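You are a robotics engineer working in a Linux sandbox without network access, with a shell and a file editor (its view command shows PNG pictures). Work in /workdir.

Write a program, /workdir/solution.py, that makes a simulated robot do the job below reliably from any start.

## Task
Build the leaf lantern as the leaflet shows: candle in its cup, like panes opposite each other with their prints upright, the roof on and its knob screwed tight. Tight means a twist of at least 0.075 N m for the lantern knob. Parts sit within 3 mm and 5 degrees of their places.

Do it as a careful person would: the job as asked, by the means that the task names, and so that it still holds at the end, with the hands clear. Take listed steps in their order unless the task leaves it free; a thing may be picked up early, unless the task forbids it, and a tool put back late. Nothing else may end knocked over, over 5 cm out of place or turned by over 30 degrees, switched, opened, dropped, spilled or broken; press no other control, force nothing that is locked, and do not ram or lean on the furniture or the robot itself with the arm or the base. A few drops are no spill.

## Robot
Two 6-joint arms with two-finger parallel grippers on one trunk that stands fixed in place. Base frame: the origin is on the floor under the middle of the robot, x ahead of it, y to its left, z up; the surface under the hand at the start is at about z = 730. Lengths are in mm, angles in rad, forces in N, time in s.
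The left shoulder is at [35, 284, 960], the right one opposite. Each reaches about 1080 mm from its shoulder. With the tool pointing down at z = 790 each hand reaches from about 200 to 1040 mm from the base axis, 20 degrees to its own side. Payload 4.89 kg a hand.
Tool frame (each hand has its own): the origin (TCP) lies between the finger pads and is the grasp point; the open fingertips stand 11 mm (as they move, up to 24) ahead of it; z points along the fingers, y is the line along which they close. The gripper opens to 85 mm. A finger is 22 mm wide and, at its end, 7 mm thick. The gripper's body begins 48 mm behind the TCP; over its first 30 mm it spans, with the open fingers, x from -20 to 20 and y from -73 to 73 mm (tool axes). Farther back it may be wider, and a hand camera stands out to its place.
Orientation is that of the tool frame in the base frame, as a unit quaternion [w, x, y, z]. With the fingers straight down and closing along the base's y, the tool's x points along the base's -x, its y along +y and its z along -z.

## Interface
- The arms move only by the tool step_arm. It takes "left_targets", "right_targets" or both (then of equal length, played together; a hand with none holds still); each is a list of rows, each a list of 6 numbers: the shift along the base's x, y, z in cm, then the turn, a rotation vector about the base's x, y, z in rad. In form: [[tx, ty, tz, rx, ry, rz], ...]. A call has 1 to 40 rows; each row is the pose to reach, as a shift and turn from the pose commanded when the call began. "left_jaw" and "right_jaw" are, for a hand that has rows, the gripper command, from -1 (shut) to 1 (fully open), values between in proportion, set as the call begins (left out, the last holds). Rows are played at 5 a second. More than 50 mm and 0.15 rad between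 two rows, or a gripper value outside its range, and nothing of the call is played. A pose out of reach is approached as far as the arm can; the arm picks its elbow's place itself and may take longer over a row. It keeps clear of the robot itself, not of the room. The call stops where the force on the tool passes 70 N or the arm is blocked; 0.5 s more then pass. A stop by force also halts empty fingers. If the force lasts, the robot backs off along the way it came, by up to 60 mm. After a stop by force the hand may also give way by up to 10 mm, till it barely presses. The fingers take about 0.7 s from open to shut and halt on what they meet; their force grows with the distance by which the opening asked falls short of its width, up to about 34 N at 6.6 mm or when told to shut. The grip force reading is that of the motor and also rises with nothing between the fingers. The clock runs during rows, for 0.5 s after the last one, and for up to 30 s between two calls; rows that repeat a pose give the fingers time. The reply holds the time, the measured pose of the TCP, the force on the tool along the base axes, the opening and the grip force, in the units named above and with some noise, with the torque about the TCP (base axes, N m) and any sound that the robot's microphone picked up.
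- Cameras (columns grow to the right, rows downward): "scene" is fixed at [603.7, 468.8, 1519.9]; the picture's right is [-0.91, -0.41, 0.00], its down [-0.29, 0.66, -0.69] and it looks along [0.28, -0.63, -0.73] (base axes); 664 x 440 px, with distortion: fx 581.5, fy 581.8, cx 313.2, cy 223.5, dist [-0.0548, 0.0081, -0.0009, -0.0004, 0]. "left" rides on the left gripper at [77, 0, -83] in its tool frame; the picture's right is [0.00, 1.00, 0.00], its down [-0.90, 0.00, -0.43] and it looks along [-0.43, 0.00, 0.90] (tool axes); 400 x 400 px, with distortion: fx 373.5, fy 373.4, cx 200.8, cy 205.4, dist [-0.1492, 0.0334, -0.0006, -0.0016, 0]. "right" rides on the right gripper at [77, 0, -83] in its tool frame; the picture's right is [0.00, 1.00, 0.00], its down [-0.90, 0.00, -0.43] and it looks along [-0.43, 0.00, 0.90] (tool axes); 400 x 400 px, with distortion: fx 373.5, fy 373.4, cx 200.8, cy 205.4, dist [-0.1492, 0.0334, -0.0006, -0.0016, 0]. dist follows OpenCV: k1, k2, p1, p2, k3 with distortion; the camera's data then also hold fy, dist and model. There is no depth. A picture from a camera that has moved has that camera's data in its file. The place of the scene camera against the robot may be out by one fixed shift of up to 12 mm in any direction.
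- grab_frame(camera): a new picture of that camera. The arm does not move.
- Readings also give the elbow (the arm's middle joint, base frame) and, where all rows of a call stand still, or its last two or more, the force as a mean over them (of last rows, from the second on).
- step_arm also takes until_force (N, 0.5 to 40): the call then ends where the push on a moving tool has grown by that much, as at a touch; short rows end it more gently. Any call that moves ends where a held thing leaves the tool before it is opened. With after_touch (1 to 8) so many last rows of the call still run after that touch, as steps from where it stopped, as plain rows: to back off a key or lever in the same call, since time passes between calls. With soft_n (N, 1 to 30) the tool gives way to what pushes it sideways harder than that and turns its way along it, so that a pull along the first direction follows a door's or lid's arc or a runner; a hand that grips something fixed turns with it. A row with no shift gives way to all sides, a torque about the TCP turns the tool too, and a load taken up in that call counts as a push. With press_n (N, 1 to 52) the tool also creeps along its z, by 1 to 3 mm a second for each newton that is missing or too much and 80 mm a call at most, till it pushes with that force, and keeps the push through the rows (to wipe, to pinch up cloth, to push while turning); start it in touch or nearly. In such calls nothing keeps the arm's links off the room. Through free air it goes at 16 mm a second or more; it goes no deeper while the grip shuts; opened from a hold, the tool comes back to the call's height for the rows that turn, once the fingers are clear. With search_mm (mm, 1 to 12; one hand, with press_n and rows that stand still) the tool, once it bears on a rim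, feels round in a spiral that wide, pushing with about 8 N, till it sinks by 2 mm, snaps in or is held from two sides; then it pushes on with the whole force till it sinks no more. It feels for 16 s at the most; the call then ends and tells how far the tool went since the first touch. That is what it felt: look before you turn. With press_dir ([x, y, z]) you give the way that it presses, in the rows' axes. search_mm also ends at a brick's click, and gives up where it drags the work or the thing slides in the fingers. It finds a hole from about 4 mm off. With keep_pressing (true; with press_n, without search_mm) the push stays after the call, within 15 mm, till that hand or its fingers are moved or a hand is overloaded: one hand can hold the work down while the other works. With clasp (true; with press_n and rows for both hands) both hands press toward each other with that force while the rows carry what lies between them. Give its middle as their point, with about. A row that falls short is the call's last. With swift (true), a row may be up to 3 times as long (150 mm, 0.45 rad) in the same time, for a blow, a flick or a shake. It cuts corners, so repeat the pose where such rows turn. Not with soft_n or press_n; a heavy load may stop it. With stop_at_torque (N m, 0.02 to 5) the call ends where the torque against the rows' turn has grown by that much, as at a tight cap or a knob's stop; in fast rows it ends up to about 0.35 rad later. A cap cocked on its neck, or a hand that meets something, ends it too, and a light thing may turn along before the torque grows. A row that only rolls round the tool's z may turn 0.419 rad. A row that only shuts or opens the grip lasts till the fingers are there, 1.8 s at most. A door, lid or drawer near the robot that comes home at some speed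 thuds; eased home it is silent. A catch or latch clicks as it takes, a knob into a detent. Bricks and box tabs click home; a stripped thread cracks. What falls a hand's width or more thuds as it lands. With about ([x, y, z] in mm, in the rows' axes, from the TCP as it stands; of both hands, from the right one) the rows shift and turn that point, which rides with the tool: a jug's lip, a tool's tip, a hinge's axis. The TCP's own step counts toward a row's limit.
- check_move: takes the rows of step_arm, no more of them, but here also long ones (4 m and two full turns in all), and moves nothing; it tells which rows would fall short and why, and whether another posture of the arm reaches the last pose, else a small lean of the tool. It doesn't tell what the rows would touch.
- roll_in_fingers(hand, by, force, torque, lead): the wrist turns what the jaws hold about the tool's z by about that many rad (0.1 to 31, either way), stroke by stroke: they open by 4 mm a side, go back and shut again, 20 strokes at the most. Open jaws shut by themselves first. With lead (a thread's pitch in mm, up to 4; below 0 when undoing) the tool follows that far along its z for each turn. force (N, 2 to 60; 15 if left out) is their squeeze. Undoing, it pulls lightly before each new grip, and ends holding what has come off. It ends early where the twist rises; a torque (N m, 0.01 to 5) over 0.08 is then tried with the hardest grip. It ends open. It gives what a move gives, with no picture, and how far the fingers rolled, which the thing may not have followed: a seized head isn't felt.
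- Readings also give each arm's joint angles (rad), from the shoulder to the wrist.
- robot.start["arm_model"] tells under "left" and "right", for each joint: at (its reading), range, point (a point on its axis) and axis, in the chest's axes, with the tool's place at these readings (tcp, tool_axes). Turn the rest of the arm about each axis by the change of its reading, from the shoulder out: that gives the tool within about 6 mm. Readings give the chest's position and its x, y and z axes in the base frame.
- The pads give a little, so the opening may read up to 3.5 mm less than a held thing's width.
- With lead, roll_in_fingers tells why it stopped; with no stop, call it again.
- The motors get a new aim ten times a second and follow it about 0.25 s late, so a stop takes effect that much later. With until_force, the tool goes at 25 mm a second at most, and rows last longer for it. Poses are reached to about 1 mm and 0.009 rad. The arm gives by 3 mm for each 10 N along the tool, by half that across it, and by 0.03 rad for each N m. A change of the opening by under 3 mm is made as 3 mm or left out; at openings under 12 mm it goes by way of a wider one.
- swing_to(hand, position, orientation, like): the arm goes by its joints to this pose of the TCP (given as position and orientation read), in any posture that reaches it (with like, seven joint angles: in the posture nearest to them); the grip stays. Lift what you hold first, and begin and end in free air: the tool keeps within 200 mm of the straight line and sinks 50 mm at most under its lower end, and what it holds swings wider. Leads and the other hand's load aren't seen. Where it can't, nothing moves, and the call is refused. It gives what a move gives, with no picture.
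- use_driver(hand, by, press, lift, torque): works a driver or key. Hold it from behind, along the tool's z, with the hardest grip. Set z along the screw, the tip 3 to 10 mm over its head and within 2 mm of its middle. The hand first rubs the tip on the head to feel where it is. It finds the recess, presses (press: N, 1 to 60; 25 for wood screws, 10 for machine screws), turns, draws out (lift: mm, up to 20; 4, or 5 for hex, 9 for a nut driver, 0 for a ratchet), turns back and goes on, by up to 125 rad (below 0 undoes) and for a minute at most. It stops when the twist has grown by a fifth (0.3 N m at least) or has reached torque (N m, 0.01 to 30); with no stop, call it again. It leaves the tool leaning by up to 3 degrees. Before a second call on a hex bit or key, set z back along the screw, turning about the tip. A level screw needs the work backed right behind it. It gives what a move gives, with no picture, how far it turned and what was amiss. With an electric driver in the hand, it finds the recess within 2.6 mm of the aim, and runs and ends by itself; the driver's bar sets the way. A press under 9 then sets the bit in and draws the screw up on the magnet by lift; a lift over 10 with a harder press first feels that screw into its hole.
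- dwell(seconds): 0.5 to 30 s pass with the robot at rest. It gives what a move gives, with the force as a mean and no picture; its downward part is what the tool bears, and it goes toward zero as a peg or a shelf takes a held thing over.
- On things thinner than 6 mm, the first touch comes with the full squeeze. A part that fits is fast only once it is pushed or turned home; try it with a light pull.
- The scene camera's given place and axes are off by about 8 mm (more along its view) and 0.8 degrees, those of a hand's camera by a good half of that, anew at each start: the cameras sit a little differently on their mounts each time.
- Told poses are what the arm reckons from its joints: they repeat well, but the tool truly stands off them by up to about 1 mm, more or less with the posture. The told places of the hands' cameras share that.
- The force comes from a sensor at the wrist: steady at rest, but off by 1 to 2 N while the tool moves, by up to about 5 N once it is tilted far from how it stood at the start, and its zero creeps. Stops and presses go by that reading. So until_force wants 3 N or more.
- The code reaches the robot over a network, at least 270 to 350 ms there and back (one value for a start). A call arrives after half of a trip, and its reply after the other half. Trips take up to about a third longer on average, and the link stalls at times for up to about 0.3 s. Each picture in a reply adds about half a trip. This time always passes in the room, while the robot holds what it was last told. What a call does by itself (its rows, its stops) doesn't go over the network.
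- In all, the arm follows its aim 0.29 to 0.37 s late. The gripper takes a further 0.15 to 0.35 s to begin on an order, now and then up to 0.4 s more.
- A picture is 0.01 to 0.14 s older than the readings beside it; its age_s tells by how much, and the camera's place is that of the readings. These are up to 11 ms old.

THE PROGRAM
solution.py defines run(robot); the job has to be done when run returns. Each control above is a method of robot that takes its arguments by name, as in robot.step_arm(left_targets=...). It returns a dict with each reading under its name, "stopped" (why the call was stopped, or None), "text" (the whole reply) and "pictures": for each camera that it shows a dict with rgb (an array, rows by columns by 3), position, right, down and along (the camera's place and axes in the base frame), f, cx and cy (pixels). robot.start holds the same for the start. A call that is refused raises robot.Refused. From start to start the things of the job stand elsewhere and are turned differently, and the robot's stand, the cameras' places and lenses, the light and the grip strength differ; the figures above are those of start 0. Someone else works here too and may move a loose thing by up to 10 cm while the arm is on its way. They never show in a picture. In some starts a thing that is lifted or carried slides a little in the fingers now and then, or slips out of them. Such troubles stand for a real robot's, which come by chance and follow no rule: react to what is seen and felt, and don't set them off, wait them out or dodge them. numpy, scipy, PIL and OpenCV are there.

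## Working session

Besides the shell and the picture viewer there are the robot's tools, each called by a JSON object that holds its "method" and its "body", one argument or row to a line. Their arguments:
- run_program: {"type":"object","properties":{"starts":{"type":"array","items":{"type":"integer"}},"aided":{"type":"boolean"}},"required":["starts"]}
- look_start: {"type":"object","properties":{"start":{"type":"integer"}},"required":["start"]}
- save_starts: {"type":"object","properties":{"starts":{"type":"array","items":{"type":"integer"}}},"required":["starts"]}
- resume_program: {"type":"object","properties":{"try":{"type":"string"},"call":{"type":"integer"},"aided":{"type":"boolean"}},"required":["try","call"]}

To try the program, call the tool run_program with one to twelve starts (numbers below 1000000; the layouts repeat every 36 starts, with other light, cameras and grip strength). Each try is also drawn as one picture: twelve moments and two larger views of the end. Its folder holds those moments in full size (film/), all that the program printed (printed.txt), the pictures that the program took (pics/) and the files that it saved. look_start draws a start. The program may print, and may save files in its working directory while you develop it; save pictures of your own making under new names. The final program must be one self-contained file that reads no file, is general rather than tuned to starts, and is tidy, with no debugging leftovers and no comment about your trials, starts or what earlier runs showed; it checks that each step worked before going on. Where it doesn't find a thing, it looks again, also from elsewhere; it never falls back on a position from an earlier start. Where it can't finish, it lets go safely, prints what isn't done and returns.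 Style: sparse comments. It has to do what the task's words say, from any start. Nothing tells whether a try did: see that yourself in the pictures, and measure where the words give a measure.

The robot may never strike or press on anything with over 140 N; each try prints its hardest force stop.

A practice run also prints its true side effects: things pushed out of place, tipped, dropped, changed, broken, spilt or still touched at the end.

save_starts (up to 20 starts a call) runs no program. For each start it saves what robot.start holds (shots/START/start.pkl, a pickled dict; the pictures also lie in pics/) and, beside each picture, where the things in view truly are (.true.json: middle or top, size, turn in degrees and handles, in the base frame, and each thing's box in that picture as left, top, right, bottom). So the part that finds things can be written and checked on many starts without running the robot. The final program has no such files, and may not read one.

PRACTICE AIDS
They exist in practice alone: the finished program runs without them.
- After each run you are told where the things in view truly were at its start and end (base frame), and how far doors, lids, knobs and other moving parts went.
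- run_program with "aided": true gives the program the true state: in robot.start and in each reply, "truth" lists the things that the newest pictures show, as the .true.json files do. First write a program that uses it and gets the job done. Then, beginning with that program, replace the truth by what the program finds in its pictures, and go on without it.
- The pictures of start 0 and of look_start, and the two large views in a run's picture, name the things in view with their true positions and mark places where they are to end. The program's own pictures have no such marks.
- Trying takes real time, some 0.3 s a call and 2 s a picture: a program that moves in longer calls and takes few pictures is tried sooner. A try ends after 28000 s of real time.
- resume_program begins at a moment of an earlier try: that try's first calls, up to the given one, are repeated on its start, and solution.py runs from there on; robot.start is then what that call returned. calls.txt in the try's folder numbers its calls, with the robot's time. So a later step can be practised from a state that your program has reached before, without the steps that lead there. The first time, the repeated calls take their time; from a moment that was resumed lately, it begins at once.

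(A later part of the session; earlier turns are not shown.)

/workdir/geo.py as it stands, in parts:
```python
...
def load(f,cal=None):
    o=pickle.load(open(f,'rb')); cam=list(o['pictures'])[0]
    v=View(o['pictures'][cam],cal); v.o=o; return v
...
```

```bash
cd /workdir && cat src/d_job.py
```

```text
# ---------------------------------------------------------------- the job

KIT = {"base": 1, "roof": 1, "cup": 1, "candle": 1, "knob": 1, "post": 4, "pane": 4}
# Heights of the fingertips and of the grip's middle over the foot, width there, openings for taking and letting go.
Grip = collections.namedtuple("Grip", "tip middle width take release")
GRIPS = {"cup": Grip(3.5, 12, 47, 62, 58), "candle": Grip(20, 33, 40, 56, 52), "post": Grip(74, 92, 18, 34, 30),
         "pane": Grip(52, 70, 3, 22, 14), "roof": Grip(36.5, 45, 30, 50, 44), "knob": Grip(5, 17, 24.3, 42, 38)}
# Height of the seat over the base's foot, and the depth to which the part sinks in on its way there.
SEATS = {"cup": (26, 6), "candle": (33, 13), "post": (8, 18), "pane": (26, 92), "roof": (110, 8), "knob": (168, 4)}
SOCKET = 48.0
THREAD = 6.0
SURVEY_SPOTS = [(700, 215), (660, 60), (740, 380), (560, 240), (820, 150)]


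class Builder:
    def __init__(self, robot):
        self.robot = robot
        self.arms = {name: Arm(robot, name) for name in HANDS}
        self.level = TABLE + BOARD
        self.scene, self.placed, self.base = [], [], None

    # ------------------------------------------------------------ getting about

    def terrain(self, without=None, floor=0.0):
        return Terrain([part for part in self.scene if part is not without], self.level + floor)

    def parking(self, arm):
        return vec(520, HANDS[arm.name] * 430, 1050, 0, 0)

    def go(self, arm, goal, jaw=None):
        """Brings a hand to a pose over the top of everything; the other hand makes way first."""
        for other in self.arms.values():
            if other is not arm and norm(other.pos - self.parking(other)[:3]) > 30:
                self.move(other, self.parking(other))
        self.move(arm, goal, jaw)

    def move(self, arm, goal, jaw=None):
        terrain, width = self.terrain(floor=55), max(arm.width, jaw or 0)
        path = terrain.route(arm, arm.pose, goal, width)
        for pose in path[1:-1]:
            while arm.slack(pose) < 8 and pose[4] < 45:
                pose[4] += 2
                pose[2] += max(terrain.lack(arm.body(pose, width), 10) + 12, 0)
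        legs = [(path[0], 25)] * bool(path[0, 2] > arm.pos[2] + 2) + [(path, 40)]
        stop = arm.travel(legs + [(goal, 20)] * bool(path[-1, 2] > goal[2] + 2), jaw=jaw)
        if stop and norm(arm.pos - goal[:3]) > 10:
            raise Trouble(f"the {arm.name} hand was held up on its way")

    def view_from(self, arm, pose, jaw=None):
        """Takes a picture from this pose, or from as far over it as the things there ask."""
        lack = self.terrain(floor=55).lack(arm.body(pose, max(arm.width, jaw or 0)), 10) + 12
        self.go(arm, raised(pose, max(lack, 0)), jaw)
        return arm.look()

    # ------------------------------------------------------------ finding things

    def candidates(self, kind, views, count):
        """Standing parts of this kind that the pictures show, best first."""
        period, kept = SYMMETRY[kind], []
        yaws = np.arange(0, period, 4 if kind == "pane" else 7.5) if kind in ("base", "roof", "pane") else [0]
        span, swing = {"post": (14, 45), "knob": (6, 0)}.get(kind, (6, 5 * bool(period)))
        lean = 1.5 * (kind == "pane")
        for score, part in sweep(views, Part(kind, self.level * UP), self.level + vec(*SECTIONS[kind]), yaws):
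            if len(kept) < count and self.on_board(part) and not any(self.overlap(part, p) for p in kept + self.scene):
                top = part.world((0, 0, SECTIONS[kind][-1]))
                share = fit(part, views, self.scene, vec(span, span, 0, 0, 0, swing), vec(9, 9, 0, lean, lean, swing), pivot=top)
                kept += [part] * (share > 0.5)
        return kept

    def on_board(self, part):
        return cv2.pointPolygonTest(self.board, tuple(part.pos[:2]), True) > -3

    @staticmethod
    def overlap(part, other):
        core = part.world([(0, 0, z) for z in SECTIONS[part.kind]])
        return "rack" not in other.kind and other.distance(core).min() < (8 if part.kind == other.kind else 0)

    def survey(self, arm, x, y):
        return self.view_from(arm, vec(x, y, self.level + 400, 0, 0 if x < 780 else 8), 85)

    def find_base(self):
        self.scene = [Part("unknown", (800, 0, TABLE), solids=[box(500, 800, 0, 125, keep=nothing)])]
        views = []
        for (x, y), (name, side) in itertools.product(SURVEY_SPOTS, HANDS.items()):
            views.append(self.survey(self.arms[name], x, side * y))
            unknown, self.scene, self.board = self.scene, [], board_outline(views[-1:], self.level, [])
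            found = [part for part in self.candidates("base", views[-1:], 1) if views[-1].shows(
                part.world(part.solids[0].corners), border=-10).all()]
            self.scene = unknown
            if found:
                self.base = found[0]
                return
        raise Trouble("the base was not found")

    def calibrate(self):
        """Measures how each hand's camera sits, and gives both hands the same idea of the room."""
        for index, (name, side) in enumerate(HANDS.items()):
            arm = self.arms[name]
            for _ in range(3):
                top = self.base.world((0, 0, 26))
                views = [self.view_from(arm, arm.viewpoint(top, distance, side * yaw, tilt), 85) for distance, yaw, tilt
                         in ((330, 0, 0), (235, 70, 0), (235, -20, -15), (235, -105, 0), (270, -20, 24))]
                seen = Part("base", self.base.pos, self.base.axes)
                if calibrate(seen, views, []) > 0.6:
                    break
                arm.mount[:] = 0
                self.find_base()
            else:
                raise Trouble(f"the {name} camera could not be measured")
            if index == 0:
                self.base, self.level = seen, seen.pos[2]
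            elif norm(self.base.pos - seen.pos) < 5:
                arm.bias += self.base.pos - seen.pos
                arm.read(arm.reply)
            else:
                self.base.pos[:2], self.base.axes = seen.pos[:2], seen.axes
        self.base.axes = rot_z(wrap(self.base.yaw, 90))

    def parts(self, kind):
        return [part for part in self.scene if part.kind == kind]

    def find_kit(self):
        spots = [(name, self.base.pos[0] + x, self.base.pos[1] + HANDS[name] * y)
                 for name in reversed(HANDS) for x, y in ((-70, 130), (10, 230))]
        spots += [(name, x, side * y) for (x, y), (name, side) in itertools.product(SURVEY_SPOTS, HANDS.items())]
        unknown, views = self.scene, []
        for name, x, y in spots:
            self.scene = unknown
            views.append(self.survey(self.arms[name], x, y))
            if len(views) < 4:
                continue
            self.scene, self.board = [self.base], board_outline(views, self.level, [self.base.pos[:2]])
            for kind, count in list(KIT.items())[1:]:
                self.scene += self.candidates(kind, views, count)
            missing = [kind for kind, count in KIT.items() if len(self.parts(kind)) < count]
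            if not missing:
                break
        else:
            raise Trouble("not found: " + ", ".join(missing))
        self.scene += [Part(part.kind + " rack", part.pos, part.axes) for part in self.parts("post") + self.parts("pane")]
        panes = sorted(self.parts("pane"), key=lambda pane: self.redness(pane, views))
        return panes[:2], panes[2:]

    def redness(self, pane, views):
        points = pane.world(lattice(np.arange(-28, 29, 2), [0], np.arange(30, 80, 2)))
        total, weight = 0.0, 1e-6
        for view in views:
            seen = points[view.shows(points, [part for part in self.scene if part is not pane])]
            facing = abs(pane.local(view.eye)[1]) / norm(view.eye - pane.pos)
            total += facing ** 2 * view.plan(view.tones[..., 0].copy(), seen).sum()
            weight += facing ** 2 * len(seen)
        return total / weight

    def find_again(self, part):
        """Looks for a part that is not where it was, from several places if need be."""
        near = part.pos.copy()
        self.scene.remove(part)
        nearest = min(self.arms.values(), key=lambda arm: norm(arm.shoulder - near))
        spots = [(nearest.name, min(near[0] + dx, 820), near[1] + dy) for dx, dy in ((-90, 0), (-40, 70), (-120, -70))]
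        spots += [(name, x, side * y) for (name, side), (x, y) in itertools.product(HANDS.items(), SURVEY_SPOTS)]
        found, views = [], []
        for name, x, y in spots:
            if not found:
                views.append(self.survey(self.arms[name], x, y))
                found = len(views) > 1 and self.candidates(part.kind, views, 1)
        self.scene.append(part)
        if not found:
            raise Trouble(f"the {part.kind} was not found again")
        part.pos, part.axes = found[0].pos, found[0].axes

    def refine(self, part, views, span, lean=0.0):
        """Measures a standing part anew; leaves it as it was unless the pictures bear the result out."""
        before = part.pos, part.axes
        swing = {"knob": 15}.get(part.kind, span / 2 * bool(SYMMETRY[part.kind]))
        pivot = part.world((0, 0, SECTIONS[part.kind][-1]))
        share = fit(part, views, self.scene, vec(span, span, 0, 0, 0, swing), vec(9, 9, 0, lean, lean, swing), pivot=pivot)
        if share < 0.62:
            part.pos, part.axes = before
        return share >= 0.62

    # ------------------------------------------------------------ planning a grasp

    def grasp_pose(self, part, yaw, tilt):
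        grip, pose = GRIPS[part.kind], vec(0, 0, 0, yaw, tilt)
        beyond = (grip.middle - grip.tip - 11 * abs(np.sin(np.radians(tilt)))) / np.cos(np.radians(tilt))
        pose[:3] = part.pos + grip.middle * UP - tool_axes(pose)[:, 2] * (fingertip(grip.width) - beyond)
        return pose

    def place_poses(self, arm, kind, hold, foot, yaw, terrain):
        """The poses that seat a part held this way, each with its merit."""
        period = SYMMETRY[kind] if kind in ("post", "pane", "roof") else 15
        for choice in np.arange(-360, 361, period):
            pose = pose_for(hold, foot, yaw + choice)
            if abs(pose[3]) <= 150 and arm.slack(raised(pose, SEATS[kind][1] + 30)) > 8:
                room = terrain.room(arm.body(pose, GRIPS[kind].release))
                if room >= 1:
                    yield min(room, 8) - abs(pose[3] - arm.links(pose)[1]) / 60, pose

    def plan(self, part, foot, yaw, arms):
        """Chooses the hand, the grasp and the pose to set the part down in."""
        kind, terrain, options = part.kind, self.terrain(part), []
        period = SYMMETRY[kind] or 15
        first = wrap(part.yaw + 15 * (kind == "knob"), period)
        for arm, turned, tilt in itertools.product(arms, first + np.arange(-180, 181, period), range(0, 36, 4)):
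            grasp = self.grasp_pose(part, turned, tilt)
            slack = arm.slack(raised(grasp, 50))
            if abs(turned) <= 135 and slack > 8:
                room = terrain.room(arm.body(grasp, GRIPS[kind].take))
                merit = room + min(slack, 40) / 10 - tilt / 4 - abs(turned - arm.links(grasp)[1]) / 30
                options += [(merit + (norm(arm.pos - self.parking(arm)[:3]) > 30), arm, grasp)] * (room >= 3)
        high = self.terrain(part, 45)
        for _, arm, grasp in sorted(options, key=lambda option: -option[0])[:40]:
            axes = tool_axes(grasp)
            hold = (part.pos - grasp[:3]) @ axes, axes.T @ part.axes
            places = self.place_poses(arm, kind, hold, foot, yaw, terrain)
            for _, place in sorted(places, key=lambda item: abs(item[1][3] - grasp[3]) / 45 - item[0])[:2]:
                path = high.route(arm, grasp, place, GRIPS[kind].width, bulk(part, hold))
                if min(map(arm.slack, path)) > 6:
                    return arm, grasp, place
        raise Trouble(f"no hand can get at the {kind}")

    # ------------------------------------------------------------ taking and placing

    def pick(self, part, foot, yaw):
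        """Grips the part; gives the hand and the pose planned for setting it down, or None if it missed."""
        kind, (_, _, width, opening, _) = part.kind, GRIPS[part.kind]
        arm, grasp, place = self.plan(part, foot, yaw, self.arms.values())
        lean, views = 1.5 * (kind in ("post", "pane")), []
        if kind == "pane":
            aside = grasp[3] + 45 * np.sign(arm.links(grasp)[1] - grasp[3])
            views.append(self.view_from(arm, arm.viewpoint(part.world((0, 0, 70)), 190, aside, grasp[4]), opening))
            if not self.refine(part, views, 8, lean):
                return None
            arm, grasp, place = self.plan(part, foot, yaw, [arm])
        views.append(self.view_from(arm, raised(grasp, 50), opening))
        if not self.refine(part, views, 2 if kind == "pane" else 12, lean):
            return None
        arm, better, place = self.plan(part, foot, yaw, [arm])
        if norm(better[3:] - grasp[3:]) > 20:
            self.go(arm, raised(better, 50))
        grasp = better
        stop = arm.travel([(np.r_[grasp[:2], arm.pos[2], grasp[3:]], 15), (grasp, 5)], until_force=8)
        views = views[:-1] + [arm.look()]
        if stop or not self.refine(part, views, 2, lean):
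            arm.follow([(raised(arm.aim, 40), 10)])
            return None
        grasp = self.grasp_pose(part, *grasp[3:])
        if norm(grasp[:3] - arm.pos) > 1.2:
            arm.follow([(grasp, 3)])
        arm.grip(0)
        if not width - 3.5 < arm.width < width + 2.5 or arm.width < 1:
            arm.grip(opening)
            arm.follow([(raised(arm.aim, 40), 10)])
            return None
        self.centre_in_hand(arm, part)
        return arm, place

    def centre_in_hand(self, arm, part):
        """The pads square the part up and centre it; a picture then tells just how it sits."""
        arm.take(part)
        at, axes = arm.hold
        grasp = at + axes[:, 2] * GRIPS[part.kind].middle
        up = axes[:, 2] * [1, 0, 1] / norm(axes[::2, 2])
        side = np.cross(up, (0, 1, 0))
        spin = heading((axes[:, 0] @ side, axes[1, 0] * np.cross(up, side)[1]))
        square = {"cup": spin, "candle": spin, "knob": 30 * np.floor(spin / 30) + 15}.get(part.kind, 90 * round(spin / 90))
        axes = np.c_[side, np.cross(up, side), up] @ rot_z(square)
        arm.hold = grasp * [1, 0, 1] - up * GRIPS[part.kind].middle, axes
        if self.fit_held(arm, [arm.look()], vec(1.5, 1, 0, 0, 0, 0), vec(0.7, 0.4, 0, 0, 0.2, 0.2)) > 0.5:
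            arm.take(part)
        arm.read(arm.reply)

    def fit_held(self, arm, views, spans, sigma):
        part = arm.load
        return fit(part, views, self.scene, spans, sigma, rot_z(arm.pose[3]), part.world((0, 0, GRIPS[part.kind].middle)))

    def check_hold(self, arm, goal):
        """Moves on to the goal and notes any slide in the fingers, from pictures against two backgrounds."""
        part, first = arm.load, arm.look()
        arm.follow([(goal, 6)])
        second = arm.look()
        corners = np.concatenate([solid.corners for solid in part.solids])
        before = part.world(corners)
        share = self.fit_held(arm, [first.as_if_from(second), second], vec(0, 0, 24, 0, 14, 0), vec(0.3, 0.3, 10, 0.1, 6, 0.1))
        slid = np.linalg.norm((part.world(corners) - before) * (1, 1, 0.6), axis=1).max()
        if share > 0.6 and slid > 1.5:
            arm.take(part)
        arm.read(arm.reply)
        return share, slid

    def holding(self, arm):
        return arm.width > max(GRIPS[arm.load.kind].width - 4.5, 1.0)

    def carry(self, arm, goal):
        part = arm.load
        path = self.terrain(part, 45).route(arm, arm.pose, goal, arm.width, bulk(part, arm.hold))
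        clear = np.r_[path[0, :2], min(arm.pos[2] + 24, path[0, 2]), path[0, 3:]]
        stop = arm.follow([(clear, 8), (path[0], 20), (path, 25), (goal, 12)])
        if stop and self.holding(arm) and norm(arm.pos - goal[:3]) > 10:
            raise Trouble(f"the {part.kind} was held up on its way")
        return self.holding(arm)

    def seat_pose(self, arm, foot, yaw, near):
        pose = pose_for(arm.hold, foot, yaw)
        pose[3] = near + wrap(pose[3] - near)
        return pose

    def way_in(self, kind, seat, foot):
        """The legs from just over the rim down into the seat. A pane goes in corner first, so that the posts guide it."""
        depth = SEATS[kind][1]
        if kind == "pane":
            along = rot_z(seat[3])[:, 0]
            steps = (5, 2.2, 7), (-3.5, 2.2, 7), (-6.5, -1.5, 7), (-15, -0.8, 7), (-22, 0, 0)
            way = [tipped(seat, foot - 42.2 * along, tilt) + np.r_[shift * along + (depth + rise) * UP, 0, 0]
                   for rise, shift, tilt in steps]
        else:
            way = [raised(seat, depth + 5), raised(seat, max(depth - 7, 0))]
        return way[0], [(way[1:], 1.3), (raised(seat, min(way[-1][2] - seat[2], 6)), 5), (raised(seat, -6), 1.3)]

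    def insert(self, arm, foot, yaw):
        """Lowers the held part into its seat, trying a little to each side where it bears on a rim."""
        kind = arm.load.kind
        depth = SEATS[kind][1]
        step = 1.0 if kind == "knob" else 2.0
        ring = [rot_z(angle)[:, 0] * radius for radius in (step, 2 * step) for angle in (0, 180, 90, 270, 45, 225, 135, 315)]
        for offset in [np.zeros(3)] * 2 + ring:
            aim = foot + rot_z(arm.pose[3]) @ offset
            self.check_hold(arm, raised(self.seat_pose(arm, aim, yaw, arm.pose[3]), depth + 12))
            seat = self.seat_pose(arm, aim, yaw, arm.pose[3])
            start, legs = self.way_in(kind, seat, aim)
            arm.follow([(start, 4)] + legs, until_force=3.5)
            if not self.holding(arm):
                return False
            if arm.pos[2] - seat[2] < min(depth / 2, 12):
                return True
            arm.follow([(np.r_[arm.aim[:2], seat[2] + depth + 30, arm.aim[3:]], 8)])
        raise Trouble(f"the {kind} does not go in")

    def let_go(self, arm):
        """Opens, draws the hand up, and gives a picture from either end of that way."""
        part, arm.load = arm.load, None
        arm.grip(GRIPS[part.kind].release)
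        view = arm.look()
        arm.follow([(raised(arm.aim, 55), 10)])
        return [view, arm.look()]

    def verify(self, part, views, foot, yaw):
        """Measures a part that has been set down; tells whether it stands in its place."""
        part.pos, part.axes = foot.copy(), rot_z(yaw)
        swing = {"knob": 15}.get(part.kind, 0)
        share = fit(part, views, self.scene, vec(3, 3, 0, 0, 0, swing), vec(2, 2, 2, 2, 2, 2 + swing))
        return share > 0.55 and norm(part.pos - foot) < 2.5 and part.axes[2, 2] > np.cos(np.radians(4))

    def assemble(self, part, where):
        """Takes the part to its place; where() gives the foot and the heading for it."""
        for _ in range(6):
            picked = self.pick(part, *where())
            if not picked:
                self.find_again(part)
                continue
            arm, place = picked
            foot, yaw = where()
            planned = place[3] + part.yaw - arm.pose[3]
            yaw = planned + wrap(yaw - planned, 90) * (part.kind in ("post", "pane", "roof"))
            hover = raised(self.seat_pose(arm, foot, yaw, place[3]), SEATS[part.kind][1] + 30)
            if self.carry(arm, hover) and self.insert(arm, foot, yaw):
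                self.verify(part, self.let_go(arm), foot, yaw)
                self.placed.append(part)
                return arm
            arm.load = None
            part.pos[2] = self.level
            part.axes = rot_z(part.yaw)
            self.find_again(part)
        raise Trouble(f"the {part.kind} could not be placed")

    def spot(self, kind, x=0.0, y=0.0, turned=0.0):
        return lambda: (self.base.world((x, y, SEATS[kind][0])), self.base.yaw + turned)

    def tighten(self, arm, knob):
        rolled = 0.0
        for _ in range(8):
            axis = self.base.world((0, 0, SEATS["knob"][0] - min(rolled / (2 * np.pi), THREAD)))
            grasp = np.r_[axis + UP * (10 + fingertip(24.3)), 0, 0]
            arm.travel([(np.r_[grasp[:2], arm.pos[2], grasp[3:]], 15), (grasp, 5)], jaw=42, until_force=8)
            arm.travel([(grasp, 5)])
            reply = self.robot.roll_in_fingers(hand=arm.name, by=10.0, lead=1.0, torque=0.12)
            arm.read(reply)
            arm.rebase()
            rolled += 10
            if "rose to the torque" in reply["text"]:
                arm.follow([(raised(arm.aim, 50), 10)])
                return
        raise Trouble("the knob did not come tight")

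    def build(self):
        self.find_base()
        self.calibrate()
        ferns, berries = self.find_kit()
        for kind in ("cup", "candle"):
            self.assemble(self.parts(kind)[0], self.spot(kind))
        posts = sorted(self.parts("post"), key=lambda post: post.pos[0])
        for post, (x, y) in zip(posts, ((1, 1), (1, -1), (-1, 1), (-1, -1))):
            self.assemble(post, self.spot("post", x * (SOCKET + 0.2), y * (SOCKET + 0.2)))
        for pane, (x, y) in zip(ferns + berries, ((1, 0), (-1, 0), (0, -1), (0, 1))):
            self.assemble(pane, self.spot("pane", x * SOCKET, y * SOCKET, 90 * abs(x)))
        self.assemble(self.parts("roof")[0], self.spot("roof"))
        knob = self.parts("knob")[0]
        self.tighten(self.assemble(knob, self.spot("knob")), knob)
        for arm in self.arms.values():
            self.move(arm, self.parking(arm))


def run(robot):
    builder = Builder(robot)
    try:
        builder.build()
    except (Trouble, robot.Refused) as trouble:
        print("Not finished:", trouble)
```

```bash
cd /workdir && ls runs | tail -30 && ls shots | head -30 | tr '\n' ' ' && python3 - <<'E'
import json,glob
f=sorted(glob.glob('shots/0/pics/*scene.true.json')+glob.glob('shots/0/*scene.true.json'))[0]
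d=json.load(open(f))
for t in (d if isinstance(d,list) else d.get('things',d)): print({k:v for k,v in t.items() if k!='box'})
E
cat dev.py ov.py st.py lg.sh
```

```text
014_start1
014_start3
015_start3
016_start1
016_start3
017_start10
017_start12
017_start14
017_start15
017_start17
017_start5
017_start6
017_start7
018_start12
018_start17
018_start18
018_start2
018_start20
018_start22
018_start28
018_start8
019_start0
019_start12
019_start13
019_start18
019_start23
019_start24
019_start3
019_start8
020_start3
0 1 10 11 12 13 14 15 16 17 18 19 2 20 21 22 23 24 25 26 27 28 29 3 30 31 32 33 34 35 {'name': 'lantern cup', 'centre': [877.0, 3.0, 751.0], 'size': [47.0, 47.0, 20.0], 'yaw': -90.0, 'tilt': 0, 'foot_top_z': [741.0, 761.0]}
{'name': 'battery candle', 'centre': [877.0, -75.0, 772.0], 'size': [40.0, 40.0, 63.0], 'yaw': -90.0, 'tilt': 0, 'foot_top_z': [741.0, 804.0]}
{'name': 'grooved post', 'centre': [752.0, -210.0, 796.0], 'size': [18.0, 18.0, 110.0], 'yaw': -90.0, 'tilt': 0, 'foot_top_z': [741.0, 851.0]}
{'name': 'grooved post', 'centre': [752.0, -270.0, 796.0], 'size': [18.0, 18.0, 110.0], 'yaw': -90.0, 'tilt': 0, 'foot_top_z': [741.0, 851.0]}
{'name': 'grooved post', 'centre': [812.0, -210.0, 796.0], 'size': [18.0, 18.0, 110.0], 'yaw': -90.0, 'tilt': 0, 'foot_top_z': [741.0, 851.0]}
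{'name': 'grooved post', 'centre': [812.0, -270.0, 796.0], 'size': [18.0, 18.0, 110.0], 'yaw': -90.0, 'tilt': 0, 'foot_top_z': [741.0, 851.0]}
{'name': 'fern pane', 'centre': [738.0, 110.0, 785.0], 'size': [85.0, 3.0, 88.0], 'yaw': -90.0, 'tilt': 2, 'foot_top_z': [741.0, 829.0]}
{'name': 'fern pane', 'centre': [902.0, 110.0, 785.0], 'size': [85.0, 3.0, 88.0], 'yaw': -90.0, 'tilt': 0, 'foot_top_z': [741.0, 829.0]}
{'name': 'berry pane', 'centre': [790.0, 110.0, 785.0], 'size': [85.0, 3.0, 88.0], 'yaw': -90.0, 'tilt': 2, 'foot_top_z': [741.0, 829.0]}
{'name': 'berry pane', 'centre': [846.0, 110.0, 785.0], 'size': [85.0, 3.0, 88.0], 'yaw': -90.0, 'tilt': 2, 'foot_top_z': [741.0, 829.0]}
{'name': 'lantern roof', 'centre': [852.0, -390.0, 772.0], 'size': [132.0, 132.0, 62.0], 'yaw': -90.0, 'tilt': 0, 'foot_top_z': [741.0, 803.0]}
{'name': 'lantern knob', 'centre': [877.0, -143.0, 755.0], 'size': [25.0, 25.0, 28.0], 'yaw': -90.0, 'tilt': 0, 'foot_top_z': [741.0, 769.0]}
{'name': 'slate lantern base', 'centre': [742.0, -75.0, 757.0], 'size': [132.0, 132.0, 32.0], 'yaw': -90.0, 'tilt': 0, 'foot_top_z': [741.0, 773.0]}
{'name': 'lantern board', 'centre': [812.0, -75.0, 744.0], 'size': [820.0, 320.0, 29.0], 'yaw': -90.0, 'tilt': 0, 'foot_top_z': [730.0, 759.0]}
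import pickle,sys,glob,time
for f in sorted(glob.glob('/workdir/src/[a-y]_*.py')): exec(compile(open(f).read(),f,'exec'))
from geo import show
np.set_printoptions(precision=2,suppress=True,linewidth=200)
S=[1,2,3,4,8,9,11,13,16,21,27,33]
def data(s): return pickle.load(open(f'/workdir/runs/012_start{s}/data.pkl','rb'))
MA=rot_y(-25.5)@rot_z(90)
def mk(p,mount):
    v=View(p['pic'],mount,np.zeros(3))
    ax=v.told_axes@MA.T; v.tool=Part('hand',v.told-ax@vec(77,0,-83),ax,finger_solids(p['width'])); v.blinds=[v.tool]
    return v
def draw(v,parts,scene=(),sc=2,crop=None,found=False):
    im=cv2.resize(v.rgb.astype(np.uint8),None,fx=sc,fy=sc,interpolation=cv2.INTER_CUBIC)
    allp=[]
    for p in parts:
        pts,f,n,w=v.trace(p,scene,2.5); px=v.project(p.world(pts)); allp.append(px)
        for a,b,ww in zip(px,f,w):
            c=(255,0,0) if ww>0.3 else (0,0,255)
            cv2.circle(im,tuple((((a+.5)*sc-.5)*16).round().astype(int)),int(16*.7),c,-1,cv2.LINE_AA,4)
            if found and ww>0.05: cv2.circle(im,tuple((((b+.5)*sc-.5)*16).round().astype(int)),int(16*.6),(0,255,0),-1,cv2.LINE_AA,4)
    if crop:
        a=np.concatenate(allp); c=(((a.min(0)+a.max(0))/2 if len(a) else v.middle)*sc).astype(int)
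        im=cv2.copyMakeBorder(im,crop,crop,crop,crop,0)[c[1]:c[1]+2*crop,c[0]:c[0]+2*crop]
    return im
def kit(B):
    K={'base':Part('base',B),'cup':Part('cup',B+[135,78,0]),'candle':Part('candle',B+[135,0,0]),'knob':Part('knob',B+[135,-68,0]),'roof':Part('roof',B+[110,-315,0])}
    for i,(x,y) in enumerate(itertools.product((10,70),(-135,-195))): K['post%d'%i]=Part('post',B+[x,y,0])
    for i,x in enumerate((-4,48,104,160)): K['pane%d'%i]=Part('pane',B+[x,185,0],rot_z(90))
    for k in list(K):
        if K[k].kind in ('post','pane'): K['r'+k]=Part(K[k].kind+' rack',K[k].pos,K[k].axes)
    return K
exec(open('/workdir/dev.py').read())
def loadrun(r): return pickle.load(open(f'/workdir/runs/{r}/data.pkl','rb'))
def getview(D,n):
    d=D['views'][n]; v=View.__new__(View); v.rgb=(d['rgb'] if 'rgb' in d else cv2.imdecode(d['jpg'],-1)).astype(np.float32)
    for k in ('told','told_axes','focal','middle','dist','mount'): setattr(v,k,d[k])
    v.size=vec(400,400); v.blinds=[Part('hand',*d['tool'],finger_solids(d['width']))]; v.blinds=[Part('hand',p,a,[Solid(c,keep=nothing) for c in cs]) for p,a,cs in d['blinds']] if 'blinds' in d else v.blinds; v.n=n; v.truth=d['truth']; return v
def fitsof(D,n): return [f for f in D['fits'] if n in f['views'][-1:]]
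def scene_of(f): return [Part(k,p,a) for k,p,a in f['scene']]
if __name__=='__main__':
    D=loadrun(sys.argv[1]); ims=[]
    for a in sys.argv[3:]:
        n=int(a); v=getview(D,n); F=fitsof(D,n); sc=float(sys.argv[2])
        im=draw(v,[Part(f['kind'],*f['after']) for f in F[-1:]],scene_of(F[-1]) if F else [],sc,None,True)
        cv2.putText(im,a,(5,20),0,.7,(255,255,0),2); ims.append(im)
    show(ims,'/workdir/v/a.png',min(len(ims),int(1900/400/sc)))
#!/usr/bin/env python3
# one line per event worth noting, for each run
import sys,re,glob
for r in sorted(sum([glob.glob(f'/workdir/runs/{a}*') for a in sys.argv[1:]],[])):
    L=open(r+'/log.txt').read().splitlines(); out=[]; kind=''; n=0; lastcall=''; holds=0
    for i,l in enumerate(L):
        if l.startswith('  #') and ' pic ' not in l: lastcall=l
        if l.startswith('> assemble'): n+=1; kind=f"{n}:"+re.search(r"'(\w+)@",l).group(1)
        if l.startswith('> insert'): holds=0
        if l.startswith('> check_hold'):
            holds+=1
        if l.startswith('< insert') and holds>1: out.append(f'{kind} tries{holds}')
        if 'left the tool' in l: out.append(f'{kind} SLIP '+re.sub(r' F .*?(stopped in row \d+).*',r' \1',l.strip())[:90])
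        if l.startswith('< check_hold'):
            sh,sl=eval(l[13:])[:2] if l[13]=='[' else (1,0)
            if sl>1.5 or sh<0.7: out.append(f'{kind} hold {sh} {sl}')
        if 'TRUE' in l:
            o=eval(re.search(r'off (\[.*?\])',l).group(1)); t=float(re.search(r'tilt (\S+)',l).group(1)); m=float(re.search(r'mine (\S+)',l).group(1))
            if max(map(abs,o[:2]))>2.6 or abs(o[2])>3.2 or abs(t-m)>1.4: out.append(f'{kind} {L[i-1].split()[0]} '+l.strip()[5:])
        if l.startswith('> find_again') or l.startswith('> recover'): out.append(f'{kind} {lastcall.split()[0]} again -> '+next((m[12:] for m in L[i:] if m.startswith('> pick') or m.startswith('> verify')),'')[:34])
        if l.startswith('< verify') and 'False' in l: out.append(f'{kind} VERIFY '+L[i-1].strip()[:150])
        if 'Traceback' in l: out.append('CRASH '+L[-2])
    pr=[l for l in open(r+'/printed.txt').read().splitlines() if l.strip()]
    print(r.split('/')[-1], f'steps {n}', lastcall.split()[:2], pr[-2:] or '')
    for o in out[:14]: print('    ',o)
#!/bin/bash
# lg.sh run n [head]
awk -v k=$2 '/> assemble/{n++} n==k' /workdir/runs/$1/log.txt | grep -v " plan \|> check_hold" | sed -E 's/(left|right) joints allow[^]]*\]//; s/stopped in row ([0-9]+) \([a-z ]+\): /STOP\1 /; s/the force on the tool changed/force/' | cut -c1-${4:-190} | head -${3:-200}
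```

View /workdir/start0/pics/000_scene.png

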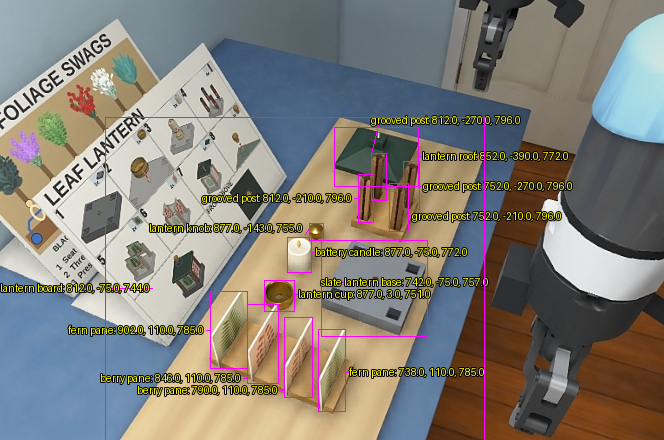

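```bash
cd /workdir && python3 - <<'E'
import json,glob,collections
c=collections.Counter()
for f in glob.glob('shots/*/pics/*scene.true.json')+glob.glob('shots/*/*scene.true.json'):
    d=json.load(open(f))
    for t in (d if isinstance(d,list) else d.get('things',d)): c[(t['name'],t['yaw'],round(t['tilt']/5)*5)]+=1
for k in sorted(c): print(k,c[k])
E
awk '/> tighten/{f=1} f' runs/019_start0/log.txt | cut -c1-420 | grep -v err | head -20; cat /tmp/p1.py; cat geo.py | grep -n "def show" -A8
```

```text
('battery candle', -90.0, 0) 36
('berry pane', -90.0, 0) 72
('bud posy', -90.0, 0) 6
('fern pane', -90.0, 0) 72
('grooved post', -90.0, 0) 144
('heather posy', -90.0, 0) 1
('lantern board', -90.0, 0) 16
('lantern cup', -90.0, 0) 36
('lantern knob', -90.0, 0) 36
('lantern roof', -90.0, 0) 36
('slate lantern base', -90.0, 0) 28
> tighten ['right', 'knob@[743.5, -75.3, 908.9]']
  #233 t516 r n34 {'until_force': 8, 'right_jaw': -0.01} [742.2, -76.1, 942.1] F [-0.2, 0.4, 0.2] T [-0.12, -0.02, 0.01] w 42.2 
  #234 t518 r n3  [741.9, -75.3, 942.3] F [-0.2, 0.6, 0.7] T [-0.12, 0.02, 0.0] w 42.2 
  #235 t559 r n0 {'hand': 'right', 'by': 10.0, 'lead': 1.0, 'torque': 0.12} [741.8, -74.5, 942.2] F [-0.4, 0.1, -0.1] T [-0.03, -0.05, -0.02] w 36.8 fingers rolled: 10.001 | strokes: 5
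  #236 t562 r n9 {'until_force': 8, 'right_jaw': -0.01} [742.0, -75.6, 940.6] F [0.5, 0.3, 0.8] T [-0.07, 0.1, -0.02] w 41.6 
  #237 t563 r n3  [742.1, -75.7, 940.7] F [0.5, 0.1, 0.3] T [-0.04, 0.09, -0.02] w 41.6 
  #238 t605 r n0 {'hand': 'right', 'by': 10.0, 'lead': 1.0, 'torque': 0.12} [740.8, -75.3, 939.3] F [0.1, 0.7, 0.1] T [-0.09, 0.03, -0.02] w 37.8 fingers rolled: 10.001 | strokes: 5
  #239 t608 r n9 {'until_force': 8, 'right_jaw': -0.01} [741.8, -75.7, 939.4] F [-0.6, -0.1, -0.1] T [0.0, -0.1, 0.01] w 42.2 
  #240 t609 r n3  [742.3, -76.8, 938.5] F [0.1, -0.2, 0.6] T [0.01, 0.04, -0.01] w 42.2 
  #241 t651 r n0 {'hand': 'right', 'by': 10.0, 'lead': 1.0, 'torque': 0.12} [743.5, -75.8, 937.4] F [-0.3, -0.2, 0.3] T [0.0, -0.02, -0.01] w 37.8 fingers rolled: 10.001 | strokes: 5
  #242 t654 r n9 {'until_force': 8, 'right_jaw': -0.01} [741.6, -76.7, 937.4] F [0.4, -0.5, 0.0] T [0.05, 0.06, -0.01] w 42.2 
  #243 t655 r n3  [742.3, -75.6, 937.7] F [0.4, 0.3, -0.2] T [-0.11, 0.0, 0.01] w 42.2 
  #244 t694 r n0 {'hand': 'right', 'by': 10.0, 'lead': 1.0, 'torque': 0.12} [742.3, -75.8, 936.9] F [-0.2, -0.2, 0.8] T [0.02, -0.02, 0.0] w 37.8 fingers rolled: 7.714 | strokes: 5 | stopped: the twist at the wrist rose to the torque asked for
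  #245 t696 r n8  [742.3, -75.9, 987.0] F [0.2, -0.2, -0.3] T [0.04, 0.06, -0.02] w 37.8 
< tighten None
  #246 t700 r n15  [519.2, -430.7, 1050.1] F [-1.2, -0.4, 0.1] T [0.03, -0.1, -0.02] w 37.8 
  #247 t702 l n4  [519.0, 429.5, 1050.8] F [-0.1, -1.0, -1.1] T [0.12, -0.04, -0.01] w 14.1 
exec(open('/workdir/dev.py').read())
class Rb: start=pickle.load(open('/workdir/shots/3/start.pkl','rb'))
for bx,by in ((742,25),(792,75),(792,-75),(742,-75)):
    b=Builder(Rb); K=kit(vec(bx,by,741)); b.scene=list(K.values()); b.base=K['base']; print(bx,by)
    seq=[('cup',b.spot('cup')),('candle',b.spot('candle'))]+[(f'post{i}',b.spot('post',48*x,48*y)) for i,(x,y) in enumerate(((1, 1), (1, -1), (-1, 1), (-1, -1)))]+[(f'pane{i}',b.spot('pane',48*x,48*y,90*abs(x))) for i,(x,y) in zip((0,3,1,2),((1, 0), (-1, 0), (0, -1), (0, 1)))]+[('roof',b.spot('roof')),('knob',b.spot('knob'))]
    for n,w in seq:
        t=time.time(); p=K[n]; f,y=w()
        try:
            a,g,pl=b.plan(p,f,y,b.arms.values()); T=b.terrain(p)
            print(' ',n,a.name,g.round(),pl.round(),'slack',round(a.slack(g)),'room',T.room(a.body(g,GRIPS[p.kind].take)),T.room(a.body(pl,GRIPS[p.kind].release)),round(time.time()-t,2))
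        except Trouble as e: print(n,e)
        p.pos,p.axes=f,rot_z(y)
44:def show(ims,out='v/a.png',cols=3):
45-    H=max(i.shape[0] for i in ims);W=max(i.shape[1] for i in ims)
46-    ims=[cv2.copyMakeBorder(np.ascontiguousarray(i),0,H-i.shape[0],0,W-i.shape[1],0) for i in ims]
47-    while len(ims)%cols: ims.append(np.zeros_like(ims[0]))
48-    cv2.imwrite(out,np.vstack([np.hstack(ims[i:i+cols]) for i in range(0,len(ims),cols)])[...,::-1])
49-def side(v,c,half,res,gr=10,ax=1):
50-    g=np.arange(-half,half+1e-6,res)
51-    A,Z=np.meshgrid(g,-g)
52-    P=np.zeros(A.shape+(3,))+c; P[...,1-ax]+=A; P[...,2]+=Z
```

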